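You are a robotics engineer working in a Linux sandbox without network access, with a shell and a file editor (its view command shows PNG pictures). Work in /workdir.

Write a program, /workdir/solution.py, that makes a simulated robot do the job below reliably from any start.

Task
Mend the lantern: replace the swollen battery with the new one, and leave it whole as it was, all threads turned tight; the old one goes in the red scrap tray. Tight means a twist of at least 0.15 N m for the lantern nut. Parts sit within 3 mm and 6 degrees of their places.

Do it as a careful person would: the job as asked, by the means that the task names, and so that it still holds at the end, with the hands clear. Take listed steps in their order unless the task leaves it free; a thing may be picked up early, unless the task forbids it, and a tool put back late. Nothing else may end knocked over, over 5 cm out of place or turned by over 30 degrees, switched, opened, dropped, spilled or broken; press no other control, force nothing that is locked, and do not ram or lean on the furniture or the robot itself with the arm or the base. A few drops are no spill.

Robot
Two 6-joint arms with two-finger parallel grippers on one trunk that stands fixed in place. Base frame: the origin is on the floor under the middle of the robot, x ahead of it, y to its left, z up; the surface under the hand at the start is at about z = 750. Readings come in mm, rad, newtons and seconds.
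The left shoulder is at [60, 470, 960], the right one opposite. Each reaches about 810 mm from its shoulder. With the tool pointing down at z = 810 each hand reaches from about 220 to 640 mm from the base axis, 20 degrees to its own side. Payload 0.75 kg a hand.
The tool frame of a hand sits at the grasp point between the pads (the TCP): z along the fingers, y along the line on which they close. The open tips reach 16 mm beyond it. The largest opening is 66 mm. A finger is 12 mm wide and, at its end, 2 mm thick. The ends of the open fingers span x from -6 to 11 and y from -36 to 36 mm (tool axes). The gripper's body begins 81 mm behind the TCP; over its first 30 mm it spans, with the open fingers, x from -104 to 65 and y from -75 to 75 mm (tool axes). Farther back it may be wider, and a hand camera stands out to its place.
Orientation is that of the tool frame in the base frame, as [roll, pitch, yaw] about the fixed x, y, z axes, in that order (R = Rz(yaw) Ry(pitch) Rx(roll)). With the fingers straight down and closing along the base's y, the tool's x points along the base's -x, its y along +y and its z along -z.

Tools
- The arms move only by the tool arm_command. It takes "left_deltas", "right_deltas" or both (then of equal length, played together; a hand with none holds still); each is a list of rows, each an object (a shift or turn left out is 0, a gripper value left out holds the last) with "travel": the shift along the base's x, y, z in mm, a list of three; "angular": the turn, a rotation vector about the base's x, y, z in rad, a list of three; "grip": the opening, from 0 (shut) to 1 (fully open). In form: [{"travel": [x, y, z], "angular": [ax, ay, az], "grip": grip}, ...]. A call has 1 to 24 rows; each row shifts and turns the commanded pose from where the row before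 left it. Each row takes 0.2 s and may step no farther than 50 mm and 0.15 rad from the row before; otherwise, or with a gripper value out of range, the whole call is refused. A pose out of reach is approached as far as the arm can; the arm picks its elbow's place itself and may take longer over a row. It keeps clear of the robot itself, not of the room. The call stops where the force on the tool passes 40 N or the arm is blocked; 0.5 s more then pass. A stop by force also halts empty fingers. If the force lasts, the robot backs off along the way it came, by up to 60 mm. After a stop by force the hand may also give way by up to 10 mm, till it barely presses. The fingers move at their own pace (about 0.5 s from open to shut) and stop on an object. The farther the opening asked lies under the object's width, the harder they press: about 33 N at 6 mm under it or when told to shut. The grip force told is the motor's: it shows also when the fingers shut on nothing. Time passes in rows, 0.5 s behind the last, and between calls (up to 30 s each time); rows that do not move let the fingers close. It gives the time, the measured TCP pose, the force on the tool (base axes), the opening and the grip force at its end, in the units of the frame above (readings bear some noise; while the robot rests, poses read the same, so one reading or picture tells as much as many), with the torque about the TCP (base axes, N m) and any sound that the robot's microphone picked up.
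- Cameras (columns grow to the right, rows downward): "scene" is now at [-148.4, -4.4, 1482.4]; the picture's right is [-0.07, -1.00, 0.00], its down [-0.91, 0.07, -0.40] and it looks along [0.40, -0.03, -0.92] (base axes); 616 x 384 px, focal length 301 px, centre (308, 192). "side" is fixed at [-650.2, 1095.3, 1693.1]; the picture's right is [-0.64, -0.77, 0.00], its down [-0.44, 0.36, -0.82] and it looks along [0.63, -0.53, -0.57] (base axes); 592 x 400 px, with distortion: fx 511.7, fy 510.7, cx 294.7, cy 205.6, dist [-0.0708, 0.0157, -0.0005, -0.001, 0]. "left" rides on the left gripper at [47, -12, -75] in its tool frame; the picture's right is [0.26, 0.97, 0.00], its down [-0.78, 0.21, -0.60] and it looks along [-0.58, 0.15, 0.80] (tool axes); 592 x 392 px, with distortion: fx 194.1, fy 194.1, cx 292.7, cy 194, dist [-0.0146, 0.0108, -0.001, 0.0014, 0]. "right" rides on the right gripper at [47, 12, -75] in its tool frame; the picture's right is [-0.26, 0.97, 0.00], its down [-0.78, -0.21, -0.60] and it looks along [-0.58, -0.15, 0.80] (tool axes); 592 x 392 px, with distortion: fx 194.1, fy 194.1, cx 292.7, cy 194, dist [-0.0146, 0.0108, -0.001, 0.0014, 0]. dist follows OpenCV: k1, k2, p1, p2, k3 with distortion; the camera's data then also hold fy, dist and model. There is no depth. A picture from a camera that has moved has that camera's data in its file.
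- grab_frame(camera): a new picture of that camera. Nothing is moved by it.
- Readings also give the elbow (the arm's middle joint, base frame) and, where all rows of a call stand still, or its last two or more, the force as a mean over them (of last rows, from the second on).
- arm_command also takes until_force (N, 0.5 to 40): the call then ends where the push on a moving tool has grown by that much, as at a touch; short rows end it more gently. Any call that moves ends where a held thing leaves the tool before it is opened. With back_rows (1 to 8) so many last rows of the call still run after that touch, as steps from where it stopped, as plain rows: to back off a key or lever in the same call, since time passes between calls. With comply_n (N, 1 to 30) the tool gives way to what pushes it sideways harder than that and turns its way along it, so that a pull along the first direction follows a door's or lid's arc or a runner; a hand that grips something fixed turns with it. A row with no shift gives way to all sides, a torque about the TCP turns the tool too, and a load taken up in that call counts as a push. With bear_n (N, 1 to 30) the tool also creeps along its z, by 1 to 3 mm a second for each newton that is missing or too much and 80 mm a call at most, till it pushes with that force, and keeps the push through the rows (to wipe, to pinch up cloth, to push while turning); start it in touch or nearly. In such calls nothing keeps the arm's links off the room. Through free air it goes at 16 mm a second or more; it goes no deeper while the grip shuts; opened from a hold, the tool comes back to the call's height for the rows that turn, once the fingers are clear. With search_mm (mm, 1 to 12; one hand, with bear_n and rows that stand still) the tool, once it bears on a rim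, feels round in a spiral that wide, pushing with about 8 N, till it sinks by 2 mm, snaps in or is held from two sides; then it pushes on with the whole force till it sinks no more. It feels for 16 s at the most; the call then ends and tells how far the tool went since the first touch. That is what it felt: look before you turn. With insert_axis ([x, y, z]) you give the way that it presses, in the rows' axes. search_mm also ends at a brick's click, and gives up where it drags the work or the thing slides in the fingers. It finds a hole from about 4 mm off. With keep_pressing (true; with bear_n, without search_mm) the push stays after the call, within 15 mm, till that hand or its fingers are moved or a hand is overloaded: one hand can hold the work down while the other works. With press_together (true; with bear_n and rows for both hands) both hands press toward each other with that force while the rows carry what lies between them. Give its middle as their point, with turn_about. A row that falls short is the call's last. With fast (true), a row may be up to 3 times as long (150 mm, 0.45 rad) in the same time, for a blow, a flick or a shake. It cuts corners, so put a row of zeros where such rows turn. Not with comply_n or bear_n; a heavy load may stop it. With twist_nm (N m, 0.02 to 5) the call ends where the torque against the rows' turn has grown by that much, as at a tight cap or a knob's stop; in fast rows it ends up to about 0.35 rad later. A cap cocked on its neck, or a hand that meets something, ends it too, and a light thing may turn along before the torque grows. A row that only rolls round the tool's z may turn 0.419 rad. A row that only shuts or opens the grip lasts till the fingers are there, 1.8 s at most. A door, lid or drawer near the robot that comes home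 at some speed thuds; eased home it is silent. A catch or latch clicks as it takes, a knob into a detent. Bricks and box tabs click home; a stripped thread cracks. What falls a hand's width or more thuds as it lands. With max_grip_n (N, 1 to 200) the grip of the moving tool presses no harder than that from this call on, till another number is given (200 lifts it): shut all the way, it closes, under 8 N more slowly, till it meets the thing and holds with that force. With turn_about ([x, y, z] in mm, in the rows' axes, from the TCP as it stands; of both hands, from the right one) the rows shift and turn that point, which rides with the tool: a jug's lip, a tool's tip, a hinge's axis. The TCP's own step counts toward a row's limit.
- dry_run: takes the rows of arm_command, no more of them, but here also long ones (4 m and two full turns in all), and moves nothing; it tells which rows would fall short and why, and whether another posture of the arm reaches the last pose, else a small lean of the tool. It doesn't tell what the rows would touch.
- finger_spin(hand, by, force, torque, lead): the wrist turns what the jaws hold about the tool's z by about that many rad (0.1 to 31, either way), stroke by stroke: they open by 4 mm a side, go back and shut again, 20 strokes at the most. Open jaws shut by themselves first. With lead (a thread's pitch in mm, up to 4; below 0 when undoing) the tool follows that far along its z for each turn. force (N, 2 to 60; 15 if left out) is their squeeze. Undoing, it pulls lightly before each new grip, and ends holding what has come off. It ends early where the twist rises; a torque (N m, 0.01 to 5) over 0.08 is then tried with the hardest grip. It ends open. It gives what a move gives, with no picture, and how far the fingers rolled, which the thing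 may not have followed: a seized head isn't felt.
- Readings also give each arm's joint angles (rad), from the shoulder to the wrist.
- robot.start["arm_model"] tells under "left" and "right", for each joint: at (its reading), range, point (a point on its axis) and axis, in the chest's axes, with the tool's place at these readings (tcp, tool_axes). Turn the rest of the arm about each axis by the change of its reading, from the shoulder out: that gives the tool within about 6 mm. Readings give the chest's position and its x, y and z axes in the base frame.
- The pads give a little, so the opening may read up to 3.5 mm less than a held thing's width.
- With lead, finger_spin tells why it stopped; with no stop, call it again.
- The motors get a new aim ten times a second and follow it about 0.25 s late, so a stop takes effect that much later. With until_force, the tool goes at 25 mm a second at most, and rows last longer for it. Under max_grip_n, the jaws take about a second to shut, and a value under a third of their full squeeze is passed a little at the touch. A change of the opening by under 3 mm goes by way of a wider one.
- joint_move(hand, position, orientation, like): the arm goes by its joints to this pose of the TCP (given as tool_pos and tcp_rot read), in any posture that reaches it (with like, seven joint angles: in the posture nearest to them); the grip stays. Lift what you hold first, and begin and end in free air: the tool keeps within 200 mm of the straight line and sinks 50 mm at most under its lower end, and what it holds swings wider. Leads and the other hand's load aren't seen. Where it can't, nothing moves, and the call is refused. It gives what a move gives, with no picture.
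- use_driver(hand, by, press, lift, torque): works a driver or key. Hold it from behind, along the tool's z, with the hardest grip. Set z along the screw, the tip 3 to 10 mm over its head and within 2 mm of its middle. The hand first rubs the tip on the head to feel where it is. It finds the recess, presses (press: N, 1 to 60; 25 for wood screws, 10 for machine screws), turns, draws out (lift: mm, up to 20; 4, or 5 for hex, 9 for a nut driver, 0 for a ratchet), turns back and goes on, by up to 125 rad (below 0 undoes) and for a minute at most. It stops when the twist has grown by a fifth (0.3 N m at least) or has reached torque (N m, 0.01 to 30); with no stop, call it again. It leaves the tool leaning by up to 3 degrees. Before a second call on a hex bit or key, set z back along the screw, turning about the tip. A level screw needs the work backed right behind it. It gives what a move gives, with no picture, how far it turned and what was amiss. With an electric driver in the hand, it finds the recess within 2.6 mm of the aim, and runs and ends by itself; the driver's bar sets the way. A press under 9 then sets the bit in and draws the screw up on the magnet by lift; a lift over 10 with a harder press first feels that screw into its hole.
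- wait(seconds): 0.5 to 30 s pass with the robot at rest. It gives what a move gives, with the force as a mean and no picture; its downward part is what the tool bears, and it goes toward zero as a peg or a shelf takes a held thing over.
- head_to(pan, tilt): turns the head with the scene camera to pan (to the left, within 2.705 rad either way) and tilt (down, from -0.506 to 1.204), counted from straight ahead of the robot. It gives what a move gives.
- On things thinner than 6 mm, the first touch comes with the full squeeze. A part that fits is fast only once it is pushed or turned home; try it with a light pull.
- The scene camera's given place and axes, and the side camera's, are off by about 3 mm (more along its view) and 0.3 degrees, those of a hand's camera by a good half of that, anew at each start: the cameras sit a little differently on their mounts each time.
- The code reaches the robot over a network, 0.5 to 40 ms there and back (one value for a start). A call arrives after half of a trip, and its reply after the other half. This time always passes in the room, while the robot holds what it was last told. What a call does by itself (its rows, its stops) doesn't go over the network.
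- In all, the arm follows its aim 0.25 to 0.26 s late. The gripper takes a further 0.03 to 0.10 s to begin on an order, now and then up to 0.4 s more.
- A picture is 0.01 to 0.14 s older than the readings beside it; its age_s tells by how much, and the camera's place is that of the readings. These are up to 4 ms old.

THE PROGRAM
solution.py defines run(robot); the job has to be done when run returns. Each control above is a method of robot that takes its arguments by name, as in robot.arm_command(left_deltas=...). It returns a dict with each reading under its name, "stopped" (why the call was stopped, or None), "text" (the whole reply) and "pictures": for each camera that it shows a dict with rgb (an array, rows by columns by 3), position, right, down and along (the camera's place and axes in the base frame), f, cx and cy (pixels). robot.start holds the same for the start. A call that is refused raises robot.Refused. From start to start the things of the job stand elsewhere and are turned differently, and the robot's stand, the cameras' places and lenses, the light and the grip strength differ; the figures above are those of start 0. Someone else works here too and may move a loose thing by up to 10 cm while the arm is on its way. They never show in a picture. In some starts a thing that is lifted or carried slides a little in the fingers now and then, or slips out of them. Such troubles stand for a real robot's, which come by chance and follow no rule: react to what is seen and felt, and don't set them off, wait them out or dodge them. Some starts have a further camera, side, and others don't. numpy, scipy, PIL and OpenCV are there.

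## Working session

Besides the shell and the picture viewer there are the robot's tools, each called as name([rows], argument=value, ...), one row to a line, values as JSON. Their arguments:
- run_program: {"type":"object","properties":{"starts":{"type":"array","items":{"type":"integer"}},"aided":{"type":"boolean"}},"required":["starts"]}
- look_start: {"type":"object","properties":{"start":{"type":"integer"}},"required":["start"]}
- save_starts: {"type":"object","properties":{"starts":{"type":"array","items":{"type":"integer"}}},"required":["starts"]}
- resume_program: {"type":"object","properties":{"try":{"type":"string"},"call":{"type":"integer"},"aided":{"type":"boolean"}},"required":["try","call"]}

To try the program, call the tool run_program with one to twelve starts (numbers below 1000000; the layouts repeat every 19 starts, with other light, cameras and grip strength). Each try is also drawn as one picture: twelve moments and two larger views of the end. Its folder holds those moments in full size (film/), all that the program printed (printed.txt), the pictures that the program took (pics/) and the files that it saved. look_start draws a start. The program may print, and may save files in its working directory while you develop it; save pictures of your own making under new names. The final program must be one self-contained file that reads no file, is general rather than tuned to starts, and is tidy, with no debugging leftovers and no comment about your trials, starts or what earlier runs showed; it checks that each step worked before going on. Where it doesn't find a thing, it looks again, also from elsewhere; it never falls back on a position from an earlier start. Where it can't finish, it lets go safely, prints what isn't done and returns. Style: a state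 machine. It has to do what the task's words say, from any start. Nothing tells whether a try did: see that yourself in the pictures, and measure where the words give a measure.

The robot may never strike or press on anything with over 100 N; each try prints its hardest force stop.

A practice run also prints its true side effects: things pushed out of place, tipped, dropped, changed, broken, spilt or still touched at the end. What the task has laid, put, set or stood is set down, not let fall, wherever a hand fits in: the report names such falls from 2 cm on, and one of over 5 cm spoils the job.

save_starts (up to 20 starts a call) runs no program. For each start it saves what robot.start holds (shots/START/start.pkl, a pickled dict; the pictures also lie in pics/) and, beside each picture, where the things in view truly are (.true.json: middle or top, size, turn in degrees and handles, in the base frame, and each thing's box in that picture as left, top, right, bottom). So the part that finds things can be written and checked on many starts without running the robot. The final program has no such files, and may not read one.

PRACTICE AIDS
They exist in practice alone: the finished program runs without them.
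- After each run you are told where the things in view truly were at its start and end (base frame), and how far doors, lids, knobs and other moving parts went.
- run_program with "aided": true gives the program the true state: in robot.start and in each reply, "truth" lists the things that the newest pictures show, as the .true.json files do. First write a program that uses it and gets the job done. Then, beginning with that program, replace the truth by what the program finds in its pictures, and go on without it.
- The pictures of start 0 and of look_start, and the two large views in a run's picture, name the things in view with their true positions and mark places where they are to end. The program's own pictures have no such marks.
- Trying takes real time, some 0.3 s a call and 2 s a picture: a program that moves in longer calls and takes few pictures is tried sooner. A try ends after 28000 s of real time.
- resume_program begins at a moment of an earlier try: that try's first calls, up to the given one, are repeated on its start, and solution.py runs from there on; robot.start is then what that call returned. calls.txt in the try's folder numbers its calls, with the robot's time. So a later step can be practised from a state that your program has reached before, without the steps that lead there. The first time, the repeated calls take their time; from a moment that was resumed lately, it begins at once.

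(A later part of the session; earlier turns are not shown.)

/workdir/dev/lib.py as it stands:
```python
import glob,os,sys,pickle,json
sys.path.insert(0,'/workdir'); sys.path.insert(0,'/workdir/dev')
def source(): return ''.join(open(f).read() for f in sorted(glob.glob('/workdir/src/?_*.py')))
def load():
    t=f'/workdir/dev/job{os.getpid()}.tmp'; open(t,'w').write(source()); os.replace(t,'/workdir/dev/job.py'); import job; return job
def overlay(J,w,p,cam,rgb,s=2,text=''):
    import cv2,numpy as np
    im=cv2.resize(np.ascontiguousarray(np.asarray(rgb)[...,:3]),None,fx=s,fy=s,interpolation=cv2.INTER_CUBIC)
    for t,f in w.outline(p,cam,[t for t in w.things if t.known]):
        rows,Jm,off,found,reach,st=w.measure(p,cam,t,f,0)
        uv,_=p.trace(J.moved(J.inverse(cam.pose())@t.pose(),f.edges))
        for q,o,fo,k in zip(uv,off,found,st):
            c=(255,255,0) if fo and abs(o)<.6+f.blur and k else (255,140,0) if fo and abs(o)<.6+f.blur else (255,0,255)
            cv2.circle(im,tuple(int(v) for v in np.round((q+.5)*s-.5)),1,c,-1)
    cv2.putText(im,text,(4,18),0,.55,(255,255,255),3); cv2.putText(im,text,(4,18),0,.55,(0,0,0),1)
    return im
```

```bash
cd /workdir; cat src/h_job*; cat dev/final.py dev/mkq.py dev/lg.sh
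```

```text
# ----------------------------------------------------------------------------------------- the job

PITCH = 1.0
THREAD = 6.3    # the turns that the tight nut is on the rod by
TWIST = 0.2    # N m over the wrist's idle reading, to be safely above the 0.15 that count as tight
NUT_SEAT = 142.0    # the height of the tight nut's foot on the base
OVER_CAP = 22.0    # the TCP's least height over that, so that the fingertips don't rub on the globe's cap
SWING_GAP = 56.0    # the fingers' gap while they swing back round the nut
TUMBLES = [upright((0, 0, z), yaw) for z, yaw in ((0, 0), (8, 0), (4, 0.3), (4, -0.3))]    # a part back on its seat
TRIES = 8    # for each state


class Job(Hands):
    """The state machine. Each state checks its own result and returns the next one."""

    def __init__(self, robot):
        super().__init__(robot)
        world = self.world
        for thing, height in ((world.deck, RIM), (world.globe, 74.0), (world.nut, NUT_SEAT)):
            self.seats[thing] = Place(upright(Z * height), world.base, ROD_TIP + 7 - height)
            thing.put(upright(Z * height), SEATED, world.base)
        self.state, self.tries = self.survey, Counter()
        self.thread = THREAD    # the turns that the nut is on the rod by
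        self.idle_twists = [0.0]    # the wrist's readings while the nut ran on freely
        self.creep = np.zeros(3)    # how far the turning has dragged the lantern

    def run(self):
        shaken = False
        while self.state:
            name = self.state.__name__
            if self.tries[name] == TRIES:
                return self.give_up()
            self.planner.slack = min(self.tries[name], 4)
            self.tries[name] += 1
            try:
                if shaken:
                    self.recover()
                self.state, shaken = self.state(), False
            except (Setback, self.robot.Refused) as setback:
                print(f'{name}: {setback}')
                shaken = True
        print('The lantern is mended.')

    # States

    def survey(self):
        world = self.world
        self.find(world.board, world.tray, world.base)
        self.gaze(*GAZES[1])
        self.planner.leaflet = world.find_leaflet(*self.view)
        if world.new not in self.overview(*OVERVIEWS[0], world.base, world.new):
            self.find(world.new)
        return self.unscrew_nut

    def unscrew_nut(self):
        world = self.world
        if world.nut.parent is world.base:
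            arm, low, high = self.wrench()
            while not arm.load:
                if self.thread < -4:
                    raise Setback('the nut does not come off')
                self.grip_nut(arm, low)
                self.turn_nut(arm, high - low, 10)
                if self.thread < 1.3:
                    self.pull_nut(arm)
        self.take_off(world.nut, world.old, world.deck, world.globe)
        return self.remove_globe

    def remove_globe(self):
        self.take_off(self.world.globe, self.world.old, self.world.deck)
        return self.remove_deck

    def remove_deck(self):
        self.take_off(self.world.deck, self.world.old)
        return self.fit_new_battery if self.world.old.known else self.find_old_battery

    def find_old_battery(self):
        """Notes how the old battery stands in the base, which is how the new one has to stand."""
        world = self.world
        seat = self.peer(world.old, [Place(upright((x, 0, 5), yaw), world.base, LIP + 3)
                                     for x in (-27, 27) for yaw in (0, np.pi)], 3 * SEATED)
        if not seat:
            raise Setback('the old battery is not to be seen')
        self.seats[world.old] = self.seats[world.new] = seat
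        return self.scrap_old_battery

    def scrap_old_battery(self):
        world = self.world
        if world.old.parent is not world.tray:
            rest = world.old.rest()
            self.deliver(world.old, [(np.hypot(x, y) / 20, Place(upright((x, y, 4), yaw) @ rest, world.tray, 40))
                                     for x in (0, -18, 18) for y in (0, -18, 18) for yaw in ALL_ROUND])
        return self.inspect if world.new.parent is world.base else self.fit_new_battery

    def fit_new_battery(self):
        new = self.world.new
        if new.lies():
            self.deliver(new, self.planner.spots(new))
        self.put_on(new)
        return self.fit_deck

    def fit_deck(self):
        self.put_on(self.world.deck)
        return self.fit_globe

    def fit_globe(self):
        self.put_on(self.world.globe)
        return self.start_nut

    def start_nut(self):
        """Sets the nut on the rod's tip and gives it a first turn. A light pull tells whether it has caught."""
        arm, low, high = self.wrench()
        for nudge in NUDGES[:6]:
            if self.world.nut.parent is self.world.base:
                self.grip_nut(arm, high)
            else:
                self.fetch_nut(arm)
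                self.perch_nut(arm, high, nudge)
            self.idle_twists = [self.turn_nut(arm, low - high, 4)]
            self.pull_nut(arm)
            if not arm.load:
                return self.screw_nut
        self.set_aside(self.world.nut)
        raise Setback('the nut does not catch the thread')

    def screw_nut(self):
        """Runs the nut down in long strokes until it is about to bear."""
        if self.world.nut.parent is not self.world.base:
            return self.start_nut
        arm, low, high = self.wrench()
        while self.thread < THREAD - 1.8:
            self.grip_nut(arm, high)
            twist = self.turn_nut(arm, low - high, 10)
            if twist > np.median(self.idle_twists) + 0.15:
                break
            self.idle_twists.append(twist)
        return self.tighten_nut

    def tighten_nut(self):
        """Turns on until the twist shows in one grip after another. If the nut jams early, all is fitted anew."""
        if self.world.nut.parent is not self.world.base:
            return self.start_nut
        arm, low, high = self.wrench()
        firm_grips = 0
        while firm_grips < (2 if self.thread > THREAD else 3):
            if self.thread > THREAD + 3:
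                return self.start_nut
            self.grip_nut(arm, high)
            twist = self.inch_nut(arm, high - low, firm_grips > 0)
            firm_grips = firm_grips + 1 if twist >= TWIST else 0
        print(f'The nut is on by {self.thread:.1f} turns and tight with {twist:.2f} N m.')
        return self.inspect if self.thread > THREAD - 1.5 else self.unscrew_nut

    def inspect(self):
        """Takes the hands away and makes sure that the lantern stands and the old battery lies in the tray."""
        world = self.world
        self.withdraw()
        self.find(world.base)
        self.find(world.tray)
        if world.old.parent is not world.tray:
            return self.scrap_old_battery
        if not world.fills_tray(*self.view):
            raise Doubt(world.old, 'the scrap tray looks empty')
        return None

    # Parts

    def take_off(self, thing, *later):
        if thing.parent:
            self.set_aside(thing, later)

    def put_on(self, thing):
        """Brings a part to its seat. A round one may sit at another yaw if it must."""
        seat = self.seats[thing]
        self.deliver(thing, [(5 * bool(yaw), seat._replace(local=seat.local @ upright((0, 0, 0), yaw)))
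                             for yaw in ([0] if thing.shape.period else ALL_ROUND)])

    # The nut

    def wrench(self):
        """The arm that can turn the nut, and the yaws between which it can."""
        top = pose(self.world.base.pose()[:3, 3] + Z * (ROD_TIP + NUT.grip.height + 3), DOWN)
        arm = min(self.arms, key=lambda arm: np.linalg.norm(arm.wrist(top)))
        sweep = self.planner.sweep(arm, top[:3, 3] - Z * 10, SWING_GAP)
        if np.linalg.norm(arm.wrist(top)) > REACH + 3 or not sweep:
            raise Setback('no arm can turn the nut')
        return arm, *sweep

    def fetch_nut(self, arm):
        """Gets the loose nut into this hand. The other one brings it within reach if need be."""
        def holds():
            return [hold for _, by, hold in self.planner.holds(nut, [self.place_of(nut)]) if by is arm]

        def reach(spot):
            return shortfall(REACH - np.linalg.norm(arm.wrist(spot.local @ pose(Z * NUT.grip.height, DOWN))), 10, 50)

        nut = self.world.nut
        if arm.load is not nut:
            if self.holder(nut) or not holds():
                self.set_aside(nut, afterwards=reach)
            if not holds():
                raise Doubt(nut, 'the nut is out of reach')
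            self.take(arm, nut, holds()[0])

    def perch_nut(self, arm, yaw, nudge):
        """Rests the held nut on the middle of the rod's tip, with the tool at this yaw."""
        nut, base = self.world.nut, self.world.base
        yaw = yaw_of(pose(axes=turn(Z * yaw) @ DOWN) @ nut.local()) - yaw_of(base.pose())
        place = Place(upright(nudge[:3, 3] + Z * (ROD_TIP - 0.7), yaw), base, 8)
        for _ in range(4):
            if not self.seat(arm, place, 4):
                raise Setback('the nut does not come down on the rod')
            if apart(nut.pose(), pose_of(place)) < 1.2:
                break
            arm.line(raised(arm.pose(), place.rise), 4, free=False)
        else:
            self.seat(arm, place, 4)
        arm.load, self.thread = None, 0.0
        nut.put(upright(Z * (ROD_TIP - 0.7), yaw), SEATED * 2, base)

    def grip_nut(self, arm, yaw):
        """Takes a fresh grip on the nut, with the tool at this yaw."""
        def goal():
            height = max(NUT.grip.height, NUT_SEAT + OVER_CAP - nut.local()[2, 3])
            return pose(nut.pose()[:3, 3] + Z * height, turn(Z * yaw) @ DOWN)

        nut, base = self.world.nut, self.world.base
        if arm.clamps(nut) and apart(arm.pose(), goal()) < 20:
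            stand = base.pose()
            arm.send(arm.bear())
            arm.grip(SWING_GAP)
            arm.line(raised(arm.pose(), 3), free=False)
            arm.send(arm.roll(yaw - sum(arm.heading(arm.pose()))) + [STILL] * 3)
            self.align(arm, goal, nut, 1.0)
            self.creep += (base.pose() - stand)[:3, 3]
        else:
            self.reach_round(arm, nut, inverse(nut.pose()) @ goal())
        self.close_on(arm, nut)

    def turn_nut(self, arm, angle, force):
        """Turns the gripped nut and returns the twist. Pressing on it keeps the lantern from turning along."""
        nut, before = self.world.nut, arm.tool.angles[5]
        press = [] if arm.pressing else arm.bear(force, np.clip(-self.creep / 4, -4, 4)) + [STILL]
        arm.send(press + arm.roll(angle, 0.41 if abs(angle) > 1 else 0.15) + [STILL] * 3)
        turns = np.copysign(arm.tool.angles[5] - before, angle) / (2 * np.pi)
        self.thread -= turns
        nut.put(raised(nut.local(), PITCH * turns), SEATED * [1, 1, 0, 1, 1, 2], nut.parent)
        self.world.base.loosen(SLIDING / 3 * abs(turns))
        if arm.stopped or not arm.clamps(nut):
            raise Setback(f'the turn failed: {arm.stopped or "the nut has left the fingers"}')
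        return arm.twist

    def inch_nut(self, arm, angle, is_bearing):
        """Turns the gripped nut on in short steps, until it is tight or by this angle. Returns the twist."""
        twists = np.zeros(2)
        while angle > 0.2 and twists.mean() < TWIST:
            step = min(angle, 0.25 if is_bearing or twists.max() > 0.08 else 0.6)
            twists = np.array([twists[1], self.turn_nut(arm, -step, 14) - np.median(self.idle_twists)])
            angle -= step
        return twists.mean()

    def pull_nut(self, arm):
        """Lifts the gripped nut a little. It is in hand if it is seen to leave the rod; else it is set down again."""
        nut, base = self.world.nut, self.world.base
        arm.send(arm.bear())
        start, seat, stand = arm.pose(), nut.local(), base.pose()
        arm.line(raised(start, 14), 4, free=False)
        if not arm.clamps(nut):
            raise Setback('the nut has left the fingers')
        risen = arm.pose()[2, 3] - start[2, 3]
        nut.put(inverse(start) @ stand @ seat, NUT.grip.play / 2, arm.tool)
        arm.load = nut
        base.put(raised(stand, risen / 2), [0.02, 0.02, 0.03, 1.5, 1.5, 5])
        seen = self.look(arm)
        is_off = nut in seen and base in seen and (nut.pose() - base.pose() @ seat)[2, 3] > 0.6 * risen
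        base.put(stand, SLIDING / 2)
        if not is_off:
            arm.load = None
            nut.put(seat, SEATED * 2, base)
            self.lower(arm, start, risen, -2)

    # Setbacks

    def is_over_seat(self, thing):
        return thing in self.seats and apart(thing.pose(), pose_of(self.seats[thing])) < 25

    def withdraw(self):
        """Finds out what the hands still hold. Empty ones open and go straight up."""
        for arm in self.arms:
            if arm.load and not arm.clamps(arm.load):
                thing, arm.load = arm.load, None
                thing.lose()
                if self.is_over_seat(thing):
                    thing.put(self.seats[thing].local, ASKEW, self.world.base)
            if not arm.parked and not arm.load:
                arm.send(arm.bear())
                arm.grip(max(arm.gap, arm.opening))
                arm.line(raised(arm.pose(), max(0, FLOOR + 200 - arm.pose()[2, 3])), 15, free=False)

    def recover(self):
        """Frees the hands, takes a fresh look at everything and searches for what has gone astray."""
        things = self.world.things
        self.withdraw()
        self.gaze(*GAZES[0])
        self.find(*[thing for thing in things if thing.doubtful and not thing.shape.grip])
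        for thing in things:
            if thing.doubtful and thing.shape.grip and not self.holder(thing):
                self.retrieve(thing)

    def retrieve(self, thing):
        """Finds a part again: in the lantern or the tray if it was last there, else standing free."""
        world = self.world
        if self.is_over_seat(thing):
            seat = self.place_of(thing) if thing.parent else self.seats[thing]
            if self.peer(thing, [seat._replace(local=seat.local @ nudge) for nudge in TUMBLES], ASKEW):
                return
        if thing is world.old:
            self.find(world.tray)
            if world.fills_tray(*self.view):
                thing.put(upright(Z * 4), 3 * SLIDING, world.tray)
                thing.doubtful = False
                return
        thing.lose()
        self.find(thing)
        world.locate(*self.view, thing)

    def give_up(self):
        """Sets down what is held, on a free spot or else right where it is, and takes the hands away."""
        print(f'Not done: {self.state.__name__.replace("_", " ")}, and all that follows it.')
        for thing in self.world.things:
            thing.doubtful = False
        for arm in self.arms:
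            with suppress(Setback, self.robot.Refused):
                if arm.load and arm.clamps(arm.load):
                    self.set_aside(arm.load)
            with suppress(Setback, self.robot.Refused):
                if arm.load and arm.clamps(arm.load):
                    height = arm.load.pose()[2, 3] - TABLE
                    self.lower(arm, raised(arm.pose(), -height), height, -10)
            arm.load = None
        with suppress(Setback, self.robot.Refused):
            self.withdraw()
            for arm in self.arms:
                self.park(arm)


def run(robot):
    Job(robot).run()
from lib import *
load(); s=source(); open('/workdir/solution.py','w').write(s)
print(len(s.splitlines()),'lines; too long:',[k+1 for k,l in enumerate(s.splitlines()) if len(l)>120])
"""mkq.py 'dict(...)' ... : one set of hook options for each start of the next batch"""
import sys,shutil
from lib import *
load(); shutil.rmtree('/workdir/dev/queue',ignore_errors=True); os.mkdir('/workdir/dev/queue')
for k,a in enumerate(sys.argv[1:]): open(f'/workdir/dev/queue/{k:02d}.todo','w').write(a)
open('/workdir/solution.py','w').write('''import sys,glob,os
sys.path.insert(0,'/workdir/dev')
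import job as J, hooks
def run(robot):
    opt='dict()'
    for f in sorted(glob.glob('/workdir/dev/queue/*.todo')):
        try: os.rename(f,f+'ne'); opt=open(f+'ne').read(); break
        except OSError: pass
    print(opt)
    hooks.install(J,robot,**eval(opt)).run()
''')
#!/bin/bash
# lg.sh run from to [pattern to drop] ; K = things to keep in looks
awk -F'[# ]' -v a=$2 -v b=$3 '($2>=a && $2<=b) || (/STOP/ && $5>=a && $5<=b)' /workdir/runs/$1/log.txt | grep -Ev "${4:-  line}" | K="$K" python3 -c "
import sys,re,os
K=os.environ['K'].split()
for l in sys.stdin:
    l=l.rstrip()
    if '|' in l:
        a,b=l.split('|'); a=re.sub(r' [0-9.]+s \$','',a)
        it=re.findall(r'[a-z]+(?:\[[^]]*\]-?\d+(?: tilt\d+/\d+)?|\?)',b)
        l=a+' | '+' '.join(i for i in it if (any(i.startswith(k) for k in K) if K else not i.startswith('tray')))
    l=re.sub(r'\. ',' ',l); l=re.sub(r'\.\]',']',l); l=re.sub(r'  +',' ',l).replace('[ ','[').replace(' ]',']'); l=re.sub(r' t\d+ ',' ',l,count=1)
    print(l.replace('(the readings are from after the stop); the commanded pose is now the measured one','')[:${W:-170}])"
```

```bash
cd /workdir; sed -n 280,312p src/d_world*; cat dev/hooks.py; K="new" W=200 dev/lg.sh 027_start47 330 398 XXX
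```

```text
    def has_room(self, thing, T, least):
        """Whether the thing could be at this pose without running into another that stands free."""
        return all(room(other.shape.solids, other.pose(), apply(T, thing.skin)) > least for other in self.things[2:]
                   if other.known and not other.parent and not other.doubtful and other is not thing)

    def is_twin(self, picture, camera, thing, T):
        """Whether it is the other loose battery that shows at this pose of a lost one: the old one has yellowed."""
        tint = np.mean(picture.read(picture.tint, picture.project(apply(inverse(camera.pose()) @ T, CORE))))
        are_loose = all(not each.parent and (each.known or each.has_fallen) for each in (self.old, self.new))
        return are_loose and thing.has_fallen and thing is (self.new if tint > -0.025 else self.old)

    def in_view(self, picture, camera, thing):
        """Whether the thing's middle should lie in the picture."""
        middle = apply(inverse(camera.pose()) @ thing.pose(), thing.skin.mean(0))
        return middle[2] > 20 and np.all(np.abs(picture.project(middle) / picture.centre - 1) < 0.97)

    def second_tries(self, picture, camera, thing):
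        """Other starts for a fit, as (the score under which it is worth trying, its handicap, its setup)."""
        if thing is self.board:
            for slack in (1, 2.5) if camera.parent else ():    # the arm's joints may have shifted within their play
                yield 0.95 - 0.1 * slack, 0.04 * slack, partial(camera.parent.loosen, slack * JOINT_PLAY)
            for way in sorted(np.mgrid[-1:2, -1:2, -1:2].reshape(3, -1).T, key=np.linalg.norm)[1:]:
                if camera.parent and not camera.oriented:
                    yield 0.8, 0.1, partial(camera.parent.tilt, 0.09 * way)
            return
        play = thing.shape.grip.play if thing.parent else SLIDING
        for slack in (1, 3) if self.in_view(picture, camera, thing) else ():
            yield 1 - 0.1 * slack, 0.04 * slack, partial(thing.loosen, slack * play)
        for axis in ((X, Y, Z) if thing.lies() else (Z,)) if thing in (self.old, self.new) else ():
            flip = pose(Z * LABEL, turn(axis * np.pi)) @ pose(Z * -LABEL)    # a label is the same either way round
            yield 0.9, 0.1, partial(thing.put, thing.local() @ flip, play / 2, thing.parent)
        for slide in (8, 16, 24, 32) if thing.parent else ():    # a held thing may have slid down in the fingers
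"""development hooks: logging, overlays, checkpoints"""
import pickle,os,sys,time,traceback,io
import numpy as np, cv2
from lib import overlay
np.set_printoptions(linewidth=200,suppress=True,precision=1)
class Proxy:
    def __init__(s,robot,n=0,log=None): s._r=robot; s.n=n; s.start=robot.start; s.Refused=robot.Refused; s.truth={}; s.t=0; s.rgb=None; s.last=None; s.f=log; s.limit=9999
    def __getattr__(s,k):
        f=getattr(s._r,k)
        def call(**kw):
            s.n+=1; r=f(**kw); s.t=r.get('time',s.t)
            if k=='grab_frame':
                s.truth={t['name']:t for t in r.get('truth',[])}; s.rgb=r['pictures'][kw['camera']]['rgb']; s.pic=r['pictures'][kw['camera']]
            else:
                s.last=r
                for side in ('left','right'):
                    rows=kw.get(side+'_deltas')
                    if rows:
                        tr=sum(np.array(x.get('travel',[0,0,0]),float) for x in rows); an=sum(np.array(x.get('angular',[0,0,0]),float) for x in rows)
                        with open('raw.txt','a') as o: print(f"#{s.n} {side[0]} n{len(rows)} d{tr} a{(an*1000).round()} -> {r[side+'_tool_pos']} j{(np.array(r[side+'_joint angles'])[[0,1,3,4,5,6]]*1000).round().astype(int)} g{r[side+'_finger_gap']} F{r[side+'_force']} T{r[side+'_wrist_torque'][2]}",'SHORT '+r['text'][:200] if 'short' in r['text'] or 'reach' in r['text'] else '',file=o)
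            if s.n>=s.limit: raise SystemExit
            if r.get('stopped') or r.get('sound'): print(f'   #{s.n} {k} STOP/SOUND',r.get('stopped'),r.get('sound'),file=s.f,flush=True)
            return r
        return call
def install(J,robot,resume=None,first=None,verbose=True,images=True,limit=9999,drops=None,chance=0,moves=None,slipped=None):
    shapes={n:getattr(J,n) for n in 'BOARD TRAY BASE DECK GLOBE NUT NEW OLD'.split()}
    log=open('log.txt','w'); px=Proxy(robot,log=log); px.limit=limit
    def say(*a): print(f'#{px.n} t{px.t:.0f}',*a,file=log,flush=True)
    class P(pickle.Pickler):
        def persistent_id(s,o):
            if o is px: return 'robot'
            for n,v in shapes.items():
                if o is v: return n
    class U(pickle.Unpickler):
        def persistent_load(s,i): return px if i=='robot' else shapes[i]
        def find_class(s,m,n): return getattr(J,n) if hasattr(J,n) and m in('job','solution','__main__',J.__name__) else super().find_class(m,n)
    def desc(T): return f"{T[:3,3]} y{np.degrees(J.yaw_of(T)):.1f} t{np.degrees(np.arccos(min(1,abs(T[2,2])))):.1f}"
    def tell(job,things):
        out=[]
        for t in things:
            tr=px.truth.get({'repair board':'blue repair board','scrap tray':'red scrap tray'}.get(t.name,t.name)); T=t.pose()
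            if not tr or 'centre' not in tr: out.append(t.name.split()[-1][:5]+'?'); continue
            h=dict(base=74.5,deck=39,globe=34,nut=8,battery=32,board=-1.5,tray=15)[t.name.split()[-1]]
            per=t.shape.period; d=np.degrees(J.wrap((J.yaw_of(T)-np.radians(tr['yaw']))*2*np.pi/per)*per/2/np.pi) if per else 0
            out.append(f"{t.name.split()[-1][:5] if 'batt' not in t.name else t.name[:3]}{J.apply(T,[0,0,h])-tr['centre']}{d:.0f}"+(f" tilt{tr['tilt']}/{np.degrees(np.arccos(min(1,T[2,2]))):.0f}" if tr['tilt'] or T[2,2]<.9995 else ''))
        return ' '.join(out)
    def wrap_(cls,name,after):
        f=getattr(cls,name)
        def g(s,*a,**k):
            t0=time.process_time(); r=f(s,*a,**k); after(s,r,time.process_time()-t0,*a,**k); return r
        g.__name__=name; setattr(cls,name,g)
    def uncovered(job,arm):
        p=J.Picture(px.pic)
        for h in J.finger_hulls(arm.gap) if arm else (): p.cover(J.apply(J.inverse(arm.camera.local()),h))
        return p
    def seen(job,r,dt,*a,**k):
        arm=a[0] if isinstance(a[0],J.Arm) else None
        say('  look',arm.side[0]+' '+desc(arm.pose()@J.pose(axes=J.DOWN))+f' g{arm.gap}' if arm else 'head',f'{dt:.1f}s |',tell(job,r))
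        with open('views.pkl','ab') as o: pickle.dump(dict(n=px.n,cam=job.view[1].pose(),pic={k:v for k,v in px.pic.items() if k!='rgb'},jpg=cv2.imencode('.png',np.asarray(px.rgb))[1],things={t.name:t.pose() for t in job.world.things if t.known},truth=px.truth,tool=arm and arm.pose(),gap=arm and arm.gap),o)
        if images:
            os.makedirs('ov',exist_ok=True); cv2.imwrite(f'ov/{px.n:04d}.jpg',overlay(J,job.world,uncovered(job,arm),job.view[1],px.rgb,2,f'{px.n}')[...,::-1],[1,88])
    wrap_(J.Hands,'look',seen); wrap_(J.Hands,'gaze',seen)
    def lined(arm,r,dt,goal,*a,**k):
        T=arm.pose()
        if verbose: say('    line',arm.side[0],goal[:3,3],'err',T[:3,3]-goal[:3,3],(J.turn_of(T@J.inverse(goal))*1000).round(),'F',px.last[arm.side+'_force'])
    wrap_(J.Arm,'line',lined)
    wrap_(J.Arm,'grip',lambda arm,r,dt,g: say('    grip',g,'->',arm.gap))
    wrap_(J.Planner,'move',lambda s,r,dt,th,*a,**k: say('  plan',th.name,r and (r.arm.side,f'lean {np.arcsin(r.hold[2,0]):.2f}',desc(J.pose_of(r.place))),f'{dt:.1f}s'))
    wrap_(J.Hands,'lower',lambda s,r,dt,arm,g,a,b,*c: say(f'  lower {a:.1f}..{b:.1f} -> {r:.1f}'))
    wrap_(J.Job,'turn_nut',lambda s,r,dt,arm,*a,**k: say('  turn',np.round(a,2).tolist(),f'thread {s.thread:.2f} nutz {(J.inverse(s.world.base.pose())@s.world.nut.pose())[2,3]:.1f} yaw {np.degrees(J.yaw_of(s.world.base.pose())):.1f} gap {arm.gap} tq',r))
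    wrap_(J.Job,'pull_nut',lambda s,r,dt,arm: say('  pull: in hand',bool(arm.load)))
    wrap_(J.World,'find_leaflet',lambda s,r,dt,*a: say('  leaflet',r))
    f1=J.World.locate
    def loc(w,p,c,t,search=False):
        d=t.doubtful; r=f1(w,p,c,t,search)
        if t.doubtful and not d: say('  DOUBT',t.name)
        return r
    J.World.locate=loc
    wrap_(J.Hands,'seat',lambda s,r,dt,arm,pl,*a: say('  seated' if r else '  NOT SEATED',arm.load.name,(arm.load.pose()-J.pose_of(pl))[:3,3],f'{np.degrees(J.yaw_of(arm.load.pose()@J.inverse(J.pose_of(pl)))):.1f}'))
    def truly(t):
        tr=px.truth.get(t.name); return tr and (tr.get('centre'),'yaw',tr.get('yaw'),'tilt',tr.get('tilt'))
    wrap_(J.Job,'retrieve',lambda s,r,dt,t: say('RETRIEVED',t.name,t.parent and t.parent.name,J.apply(t.pose(),[0,0,32 if 'batt' in t.name else 0]),'axis',(t.pose()[:3,2]*100).round(),'truly',truly(t)))
    wrap_(J.Hands,'peer',lambda s,r,dt,t,*a: say('  peer',t.name,r and (t.local()[:3,3],round(J.yaw_of(t.local()),2)),'truly',truly(t)))
    wrap_(J.World,'fills_tray',lambda s,r,dt,*a: say('  tray filled',r))
    f0=J.Job.recover
    def rec(s):
        say('RECOVER')
        try: f0(s)
        except Exception as e: say('SETBACK recover',repr(e)); raise
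    J.Job.recover=rec
    import inspect,re
    src=inspect.getsource(J.Job) if J.__name__=='job' else None
    states=re.findall(r'def (\w+)\(self\)',src[src.index('# States'):src.index('# Parts')]) if src else []
    for name in set(states):
        def mk(name,f):
            def g(s):
                say('STATE',name); v=s.view; s.view=None; st=s.state; s.state=None
                with open(f'ck_{px.n:04d}_{name}.pkl','wb') as o: P(o).dump((px.n,name,s))
                s.view=v; s.state=st
                for th,dx,dy,dyaw in px.moves.pop(name,[]):
                    th=getattr(s.world,th); th.anchor=J.nudged(th.anchor,np.array([0,0,dyaw,dx,dy,0.])); say('PRACTICE MOVE',th.name)
                try: return f(s)
                except Exception as e: say('SETBACK',name,repr(e)); raise
            g.__name__=name; return g
        if callable(getattr(J.Job,name,None)): setattr(J.Job,name,mk(name,getattr(J.Job,name)))
    # practice troubles: drops={'new':[(lift,kick),..]} lets a thing go during its next lifts; moves={'state':[(thing,dx,dy,dyaw)]} shifts the belief
    rng=np.random.default_rng(int(abs(robot.start['right_force'][0]*1000+robot.start['right_tool_pos'][0]*10))); drops={k:list(v) for k,v in (drops or {}).items()}; armed={}; count=[0]
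    send0=J.Arm.send
    def send(arm,rows):
        t=arm.load
        if not t: armed.pop(arm.side,None); return send0(arm,rows)
        key=[k for k in 'nut globe deck new old'.split() if getattr(t.world,k) is t][0]
        if arm.side not in armed:
            plan=drops[key].pop(0) if drops.get(key) else (rng.uniform(20,110),rng.uniform(0,12)) if rng.random()<chance and count[0]<3 else None
            armed[arm.side]=plan and (arm.reading[2,3]+plan[0],plan[1],plan[0],*(plan[2:] or (70,0)))
        plan=armed[arm.side]
        if plan:
            z=arm.reading[2,3]+np.cumsum([r.get('travel',[0,0,0])[2] for r in rows]); far=np.cumsum([np.hypot(*r.get('travel',[0,0,0])[:2]) for r in rows])
            k=np.flatnonzero((z>plan[0]+12)|(far>plan[3]))
            if len(k):
                k=k[0]; armed[arm.side]=None; count[0]+=1; a=rng.uniform(0,7); over=t.world.base.known and J.apart(t.pose(),t.world.base.pose())<40 and far[k]<plan[3]
                kick=np.array([np.cos(a),np.sin(a),0])*plan[1]*(not over)
                rest=rows[k+1:]; rows=[dict(r) for r in rows[:k+1]]; rows[k]['travel']=(rows[k].get('travel',0*kick)+kick).tolist(); opening=dict(grip=min(1,(arm.gap+(12 if plan[4] else 7))/66)); rows[k].update({} if plan[4] else opening)
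                for r in rest[::-1]: arm.command=J.pose(arm.command[:3,3]-r.get('travel',[0,0,0]),J.turn(-np.array(r.get('angular',[0,0,0]),float))@arm.command[:3,:3])
                arm.command=J.shifted(arm.command,kick)
                if plan[4]:
                    v=arm.command[:3,1]*plan[4]/5; rows+=[dict(angular=v.tolist())]*5+[J.STILL,opening,J.STILL,dict(travel=[0,0,40])]; arm.command=J.pose(arm.command[:3,3]+J.Z*40,J.turn(5*v)@arm.command[:3,:3])
                send0(arm,rows+[J.STILL,J.STILL]); send0(arm,[dict(grip=0)])
                say('PRACTICE DROP',key,f'lift {arm.reading[2,3]-plan[0]+plan[2]:.0f} far {far[k]:.0f}'); raise J.Setback('practice drop')
        return send0(arm,rows)
    if drops or chance: J.Arm.send=send
    px.moves=moves or {}
    px.say=say; px.desc=desc
    if resume:
        px.n,name,job=U(open(resume,'rb')).load(); job.state=getattr(job,first or name); job.tries.clear()
        if slipped:
            side,key,px.n=slipped; arm=getattr(job,side); t=getattr(job.world,key)
            for a in job.arms: a.take(robot.start); a.command=a.reading; a.parked=a is not arm
            t.put(J.inverse(J.pose(J.Z*t.shape.grip.height,J.DOWN)),J.GRIPPED,arm.tool); arm.load=t; arm.opening=t.shape.grip.opening
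            job.recover()
        return job
    return J.Job(px)
#330 look r [390 -157.8 821.9] y67.0 t21.6 g43.2 | new[6.6 5.4 -1.7]-177 tilt90/91
#331 line r [396.6 -143.7 825.1] err [-7.7 -14.2 -3.3] [3 -13 -43] F [-7.9, -8.9, 0.6]
#332 line r [396.6 -143.7 825.1] err [-7.6 -14.1 -3.3] [3 -13 -43] F [-2.7, -4.6, 2.4]
#333 line r [396.6 -143.7 825.1] err [-7.6 -14.1 -3.4] [3 -13 -43] F [-3.3, -3.9, 2.1]
#334 line r [396.6 -143.7 825.1] err [-7.6 -14.2 -3.5] [3 -13 -43] F [-3.1, -2.9, 0.9]
#335 line r [396.6 -143.7 825.1] err [-7.6 -14 -3.6] [3 -13 -41] F [-3.3, -4.1, 2.2]
#336 line r [396.6 -143.7 825.1] err [-7.7 -14 -3.7] [3 -13 -41] F [-2.9, -4.2, 1.9]
#337 look r [388.9 -157.7 821.2] y67.3 t22.0 g43.2 | new[6.6 5.4 -1.6]-177 tilt90/91
#338 line r [396.6 -143.7 825.1] err [-8.3 -14.1 -3.9] [2 -9 -36] F [-7.5, -7.3, 1.3]
#339 line r [396.6 -143.7 825.1] err [-8.6 -14.3 -4.8] [1 -7 -37] F [-5.6, -5.5, 2.2]
#340 line r [396.6 -143.7 825.1] err [-8.5 -14.2 -4.8] [1 -7 -37] F [-5.1, -5.6, 1.4]
#341 line r [396.6 -143.7 825.1] err [-8.4 -14.2 -4.8] [1 -8 -36] F [-5.5, -5.1, 0.8]
#342 line r [396.6 -143.7 825.1] err [-8.4 -14.1 -4.9] [1 -8 -36] F [-4.6, -5.6, 0.3]
#343 line r [396.6 -143.7 825.1] err [-8.4 -14.1 -4.9] [1 -8 -38] F [-4.6, -4.4, 1.7]
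#344 look r [388.1 -157.7 820.2] y67.4 t22.3 g43.2 | new[6.6 5.4 -1.6]-177 tilt90/91
#345 line r [396.6 -143.7 825.2] err [-8.5 -14.1 -5.1] [1 -7 -35] F [-3.5, -2.1, 1.4]
#346 line r [396.6 -143.7 825.2] err [-8.5 -14.1 -5.1] [1 -7 -35] F [-3.3, -2.1, 0.8]
#347 line r [396.6 -143.7 825.2] err [-8.4 -14.2 -5.2] [1 -7 -35] F [-2.5, -2.3, 1.5]
#348 line r [396.6 -143.7 825.2] err [-8.4 -14.2 -5.2] [1 -7 -35] F [-2.6, -2.1, 1.0]
#349 line r [396.6 -143.7 825.2] err [-8.4 -14.3 -5.3] [1 -7 -35] F [-2.3, -1.8, 1.2]
#350 line r [396.6 -143.7 825.2] err [-8.4 -14.3 -5.1] [1 -7 -35] F [-6.5, -6.3, 1.0]
#351 line r [396.6 -143.7 807.2] err [-6.7 -15.1 -6.1] [-1 -4 -43] F [-8.0, -9.4, 0.9]
#352 line r [396.6 -143.7 801.7] err [-9.2 -12.8 -5.9] [7 3 -46] F [-7.9, -8.4, 1.0]
#353 line r [396.6 -143.7 796.2] err [-8.3 -14.4 -4.9] [1 -6 -45] F [-7.2, -8.3, 1.7]
#354 line r [396.6 -143.7 790.7] err [-7.8 -13.5 -5.8] [8 1 -48] F [-7.4, -9.1, 1.4]
#355 line r [396.6 -143.7 785.2] err [-7.2 -15.1 -6.2] [3 -7 -48] F [-7.3, -9.1, 1.5]
#355 lower 22.0..0.0 -> -6.2
#356 look r [389.7 -159.1 779] y66.7 t22.2 g43.2 | new[6.5 5.4 -1.4]-178 tilt90/91
#357 line r [396.6 -143.7 785.3] err [-7.4 -15 -6.3] [4 -7 -46] F [-6.1, -6.6, 1.6]
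#358 line r [396.6 -143.7 785.3] err [-7.4 -14.9 -6.4] [4 -7 -46] F [-5.9, -6.7, 2.3]
#359 line r [396.6 -143.7 785.3] err [-7.4 -14.8 -6.4] [4 -7 -46] F [-5.4, -6.1, 2.4]
#360 line r [396.6 -143.7 785.3] err [-7.4 -14.7 -6.4] [4 -7 -46] F [-5.1, -6.1, 2.1]
#361 line r [396.6 -143.7 785.3] err [-7.4 -14.6 -6.5] [4 -7 -46] F [-4.5, -5.7, 1.5]
#362 line r [396.6 -143.7 785.3] err [-7.4 -14.5 -6.5] [4 -7 -46] F [-4.5, -4.4, 2.6]
#363 look r [389.3 -158 778.8] y66.8 t22.2 g43.2 | new[6.5 5.4 -1.3]-178 tilt90/91
#364 line r [396.5 -143.7 785.4] err [-6.9 -14.4 -6.7] [4 -6 -46] F [-4.3, -4.3, 1.4]
#365 line r [396.5 -143.7 785.4] err [-6.9 -14.4 -6.7] [4 -6 -46] F [-2.7, -4.6, 2.7]
#366 line r [396.5 -143.7 785.4] err [-6.9 -14.3 -6.8] [4 -6 -46] F [-3.2, -4.6, 3.0]
#367 line r [396.5 -143.7 785.4] err [-6.9 -14.3 -6.8] [4 -6 -46] F [-4.6, -4.5, 2.2]
#368 line r [396.5 -143.7 785.4] err [-7 -14.2 -6.9] [4 -6 -46] F [-3.3, -3.7, 2.0]
#369 line r [396.5 -143.7 785.4] err [-7 -14.2 -6.9] [4 -6 -44] F [-3.0, -3.1, 1.5]
#370 look r [389.2 -157.7 778.4] y66.9 t22.2 g43.2 | new[6.5 5.4 -1.3]-178 tilt90/91
#371 line r [396.5 -143.7 785.5] err [-7.3 -14 -7.1] [2 -4 -44] F [-2.5, -2.9, 1.5]
#372 line r [396.5 -143.7 785.5] err [-7.3 -14 -7.2] [2 -4 -44] F [-2.5, -4.0, 1.7]
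#373 line r [396.5 -143.7 785.5] err [-7.2 -14 -7.2] [2 -4 -44] F [-3.9, -2.9, 1.7]
#374 line r [396.5 -143.7 785.5] err [-7.2 -14 -7.2] [2 -4 -44] F [-2.4, -3.4, 1.7]
#375 line r [396.5 -143.7 785.5] err [-7.2 -14 -7.3] [2 -4 -44] F [-3.3, -3.4, 0.8]
#376 line r [396.5 -143.7 785.5] err [-7.2 -14 -7.3] [2 -4 -44] F [-3.4, -2.5, 1.4]
#377 look r [389.3 -157.7 778.1] y66.8 t22.3 g43.2 | new[6.5 5.4 -1.2]-178 tilt90/91
#378 line r [396.5 -143.7 785.6] err [-6.8 -14.4 -7.5] [-2 -6 -43] F [1.2, -0.4, 1.7]
#379 line r [396.5 -143.7 785.6] err [-6.8 -14.3 -7.4] [-2 -6 -41] F [0.9, -1.0, 2.1]
#380 line r [396.5 -143.7 785.6] err [-6.9 -14.3 -7.5] [-2 -6 -41] F [1.4, -0.2, 1.1]
#381 line r [396.5 -143.7 785.6] err [-7 -14.2 -7.6] [-2 -6 -41] F [-0.6, 0.1, 2.1]
#382 line r [396.5 -143.7 785.6] err [-7 -14.2 -7.6] [-2 -6 -41] F [0.0, 0.4, 1.1]
#383 line r [396.5 -143.7 785.6] err [-7.1 -14.2 -7.7] [-2 -6 -41] F [0.4, -0.6, 0.9]
#384 grip 0 -> 21.2
#385 line r [389.1 -158.5 798.2] err [-4.8 -13.7 5.2] [20 -12 -49] F [8.9, 8.7, -6.0]
#386 look r [384.2 -172.2 803.4] y64.4 t21.2 g21.2 | new[7 6 0.2]-178 tilt89/87
#386 plan new battery ('right', 'lean -1.15', '[360.4 -18.9 773] y0.1 t90.0') 2.3s
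#387 line r [360.8 -45.2 803.4] err [-9.5 -14.1 0.5] [-35 -6 -52] F [3.7, 3.1, -5.5]
#388 look r [351.5 -59.8 803.8] y-94.0 t21.8 g21.2 | new[6.1 6.1 1.4]-179 tilt89/89
#389 line r [360.5 -45 797.5] err [-6 -16.8 -6.8] [-39 20 -57] F [-6.1, -6.3, 1.5]
#390 line r [360.5 -45 789.7] err [-10.7 -11 -6.6] [-37 9 -46] F [-4.9, -5.8, 2.0]
#391 line r [360.5 -45 784.1] err [-7 -14 -4.7] [-34 16 -55] F [-8.5, -7.3, 5.1]
#392 line r [360.5 -45 778.6] err [-6.3 -12.6 0.2] [-31 14 -53] F [-7.7, -12.4, 13.5]
#393 line r [360.5 -45 773] err [-4.2 -9.9 5.2] [-17 8 -57] F [-13.3, -16.1, 19.7]
#393 lower 12.1..-10.0 -> 0.7
#394 look r [356.2 -55.5 778.5] y-93.9 t22.0 g21.2 | new[5.4 6.5 1.3]180 tilt90/90
#394 seated new battery [-2.9 -10.6 1.2] -3.6
#396 grip 43 -> 43.2
#397 line r [353.2 -64.1 819.3] err [-3.3 -13.1 5.1] [-32 1 -59] F [0.5, -0.5, -5.6]
#398 look r [349.4 -77.4 823.5] y-100.4 t19.3 g43.2 | new[5.1 6.1 0]-180 tilt90/90
#398 plan new battery ('right', 'lean 0.80', '[370.6 -49.9 756] y-134.9 t0.0') 0.4s
```

```bash
cd /workdir; K="new" W=200 dev/lg.sh 027_start47 255 331 XXX | grep -v "look" | tail -70; grep -n SHORT runs/027_start47/raw.txt | cut -c1-400
```

```text
#255 line r [360.1 -38.6 843.3] err [1 -0.2 -0.6] [-1 -2 -0] F [-0.9, 1.1, -6.4]
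#256 plan swollen battery ('right', 'lean -0.21', '[449.9 -316 754] y-163.8 t0.0') 0.0s
#257 line r [361.2 -38.4 909.7] err [0.3 -0.7 0.6] [2 0 -3] F [-0.9, 1.2, -5.0]
#258 line r [449.2 -315.8 909.7] err [-2.4 0.9 2.5] [3 -9 3] F [5.9, 2.3, -4.3]
#260 line r [451.2 -317 862.2] err [-1.4 1.4 -0.4] [4 -3 -4] F [1.2, 1.7, 2.9]
#262 line r [450.6 -318.6 856.9] err [-0.5 0.1 -0.7] [4 0 -0] F [0.9, 0.4, 2.9]
#263 line r [450.6 -318.6 851.4] err [0.3 -0.2 -0.7] [-4 2 -1] F [-6.5, -3.5, 1.1]
#264 line r [450.6 -318.6 845.8] err [0 -0.2 -0.3] [-3 3 -3] F [1.3, 0.2, 3.2]
#265 line r [450.6 -318.6 840.3] err [-0.7 -0.5 -1] [-3 3 -0] F [1.8, 1.3, 2.8]
#266 line r [450.6 -318.6 834.7] err [-0.7 -0.1 -1.2] [-3 3 -2] F [-5.4, -2.2, 0.9]
#267 line r [450.6 -318.6 829.2] err [-0.7 0.3 -1.4] [-3 5 0] F [1.3, 1.1, 1.4]
#268 line r [450.6 -318.6 823.6] err [-1.3 -0.1 -1] [-3 5 1] F [0.1, 0.6, 3.6]
#269 line r [450.6 -318.6 818.1] err [0.9 0.8 4.5] [3 -9 4] F [-7.9, -3.3, 7.9]
#269 lower 40.0..-10.0 -> 0.1
#270 seated swollen battery [2.3 0.4 -0.8] -0.2
#272 grip 43 -> 43.2
#273 line r [451.8 -317.9 863.3] err [1.2 -0.4 -0] [-1 -4 -5] F [-0.6, 0.8, -5.5]
#274 STATE fit_new_battery
#274 plan new battery None 0.0s
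#274 plan new battery ('right', 'lean -0.20', '[360.3 -39.9 756] y-45.0 t0.0') 0.6s
#275 line r [452.7 -318.8 946] err [1.8 -0.6 1.1] [-4 -1 3] F [-0.4, 0.6, -4.9]
#276 line r [373.3 -110.5 946] err [-0.4 0.7 -0.6] [2 -1 -4] F [-8.4, -7.3, -1.6]
#278 line r [373.5 -110.5 863] err [1.8 -0.4 -1.2] [-2 2 -2] F [0.9, 1.3, 2.9]
#280 line r [373.5 -110.5 863] err [0.3 -1.5 -2.5] [-1 5 -3] F [7.5, 7.1, -2.5]
#281 line r [373.5 -110.5 863] err [1.1 1.1 1] [-0 0 -0] F [-0.1, -1.0, -5.5]
#282 line r [373.5 -110.5 863] err [0.6 0.2 0.2] [2 -4 -1] F [4.3, 4.3, -2.5]
#283 line r [373.5 -110.5 845] err [-0.9 -0.5 -1.1] [-1 1 4] F [-1.2, 0.0, 2.2]
#284 line r [373.5 -110.5 839.5] err [-1 -0.1 -0.7] [4 -2 -1] F [1.3, 1.2, 3.5]
#285 line r [373.5 -110.5 834] err [0 0.6 0.9] [4 -1 1] F [-5.8, -4.8, 1.5]
#286 line r [373.5 -110.5 828.5] err [0.3 0 1.2] [-1 -1 0] F [-4.3, -4.5, 1.9]
#287 line r [373.5 -110.5 823] err [-1.2 0.4 -1.3] [0 6 3] F [-0.5, -0.1, 3.3]
#287 lower 22.0..0.0 -> -1.3
#289 grip 0 -> 21.2
#290 line r [372.4 -110.7 841.4] err [1.3 1.8 -1.1] [-5 2 -1] F [0.3, -0.4, -6.1]
#291 plan new battery ('right', 'lean -0.20', '[360.4 -39.9 756] y-44.9 t0.0') 0.5s
#293 PRACTICE DROP new lift 50 far 37
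#293 SETBACK fit_new_battery Setback('practice drop')
#293 RECOVER
#295 grip 43 -> 43.2
#296 line r [369.1 -73.1 956] err [0.1 -0 4.8] [8 -2 -5] F [-2.6, -3.3, -4.4]
#297 line r [369.2 -73.1 1100] err [-27.4 -39.7 -40.9] [6 -5 -2] F [11.0, 13.7, 5.0]
#298 line r [300 -430 1100] err [8.1 18.4 -37.1] [1 -25 6] F [6.9, 1.9, 4.4]
#305 RETRIEVED new battery None [375.3 -56.9 773.4] axis [34 94 2] truly ([373.0, -63.0, 773.0], 'yaw', -23.0, 'tilt', 90)
#305 STATE fit_new_battery
#305 plan new battery None 1.2s
#305 plan new battery ('right', 'lean -1.19', '[360.5 -58.9 773] y0.1 t90.0') 4.2s
#306 line r [374.9 -57.7 1098.2] err [-1.1 -1.3 0.2] [-2 2 -0] F [-7.7, -9.3, -6.8]
#308 line r [374.2 -57.5 828.3] err [1.3 -0.5 1] [-3 -4 -2] F [1.9, 0.4, 4.1]
#309 DOUBT new battery
#309 SETBACK fit_new_battery Doubt('the new battery is not where it was')
#309 RECOVER
#311 grip 43.2 -> 43.2
#312 line r [378.6 -58.3 956] err [2.9 -2.5 3.8] [5 -6 -5] F [1.2, 0.0, -6.0]
#313 line r [381.5 -60.8 1100] err [2.4 -2.6 -0.6] [0 -5 -3] F [-8.8, -8.7, -6.4]
#314 line r [300 -430 1100] err [-2.1 -3.3 4.8] [6 -25 2] F [6.8, 1.5, 3.5]
#319 RETRIEVED new battery None [392 -153.5 772] axis [34 94 -0] truly ([386.0, -159.0, 773.0], 'yaw', -22.0, 'tilt', 90)
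#319 STATE fit_new_battery
#319 plan new battery None 2.4s
#319 plan new battery ('right', 'lean -1.20', '[360.5 -8.9 773] y0.1 t90.0') 2.4s
#320 line r [373.9 -167.4 1098.5] err [-6.1 -17.5 0.6] [24 -12 -76] F [-9.9, -9.7, -8.3]
#322 line r [396.7 -143.9 824.7] err [-5.9 -16.5 0.6] [30 -22 -76] F [-6.1, -6.9, 2.6]
#324 line r [396.6 -143.7 825] err [-6.6 -15.6 -0.8] [21 -17 -69] F [-7.8, -9.0, 1.3]
#325 line r [396.6 -143.7 825] err [-6.5 -15.4 -1.3] [20 -15 -65] F [-7.7, -8.0, 1.0]
#326 line r [396.6 -143.7 825] err [-5.7 -15.6 -1.4] [13 -14 -64] F [-7.6, -8.7, 0.7]
#327 line r [396.6 -143.7 825] err [-5.9 -14.8 -1.8] [14 -14 -59] F [-6.5, -6.7, 1.6]
#328 line r [396.6 -143.7 825] err [-6.4 -14.7 -3] [6 -12 -48] F [-8.1, -8.4, 0.9]
#329 line r [396.6 -143.7 825] err [-6.7 -14.2 -3] [6 -12 -46] F [-2.3, -2.9, 1.8]
#331 line r [396.6 -143.7 825.1] err [-7.7 -14.2 -3.3] [3 -13 -43] F [-7.9, -8.9, 0.6]
228:#297 r n7 d[-45.2 -62.2 139.1] a[ 4. -6. -0.] -> [336.0, -118.7, 1061.6] j[ 923  635  654  -49 2197 -255] g43.2 F[11.0, 13.7, 5.0] T0.01 SHORT time: 415.3
243:#320 r n12 d[ 65.6 256.4   6.5] a[-189.  277. 1199.] -> [359.8, -191.5, 1101.1] j[ 798  457  822 -122 2190 -375] g43.2 F[-9.9, -9.7, -8.3] T0.02 SHORT time: 474.5
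315:#399 r n24 d[ -2.7 -27.7  -3.7] a[-283. -691. 2700.] -> [342.4, -107.5, 826.2] j[ 902  340 2119  220   77 -105] g43.2 F[3.5, 6.2, -4.1] T0.07 SHORT time: 563.1
322:#400 r n6 d[  1.1   3.1 -15.1] a[131. -53. 442.] -> [342.7, -107.0, 826.7] j[ 895  339 2124  475   68 -367] g43.2 F[3.2, 4.6, -2.1] T0.03 SHORT time: 564.3
330:#402 r n5 d[ -7.6 -17.    5. ] a[-136.  140. -597.] -> [343.2, -108.2, 826.4] j[ 895  339 2124  394   66 -272] g43.2 F[2.5, 5.1, -3.7] T-0.08 SHORT time: 565.4
```

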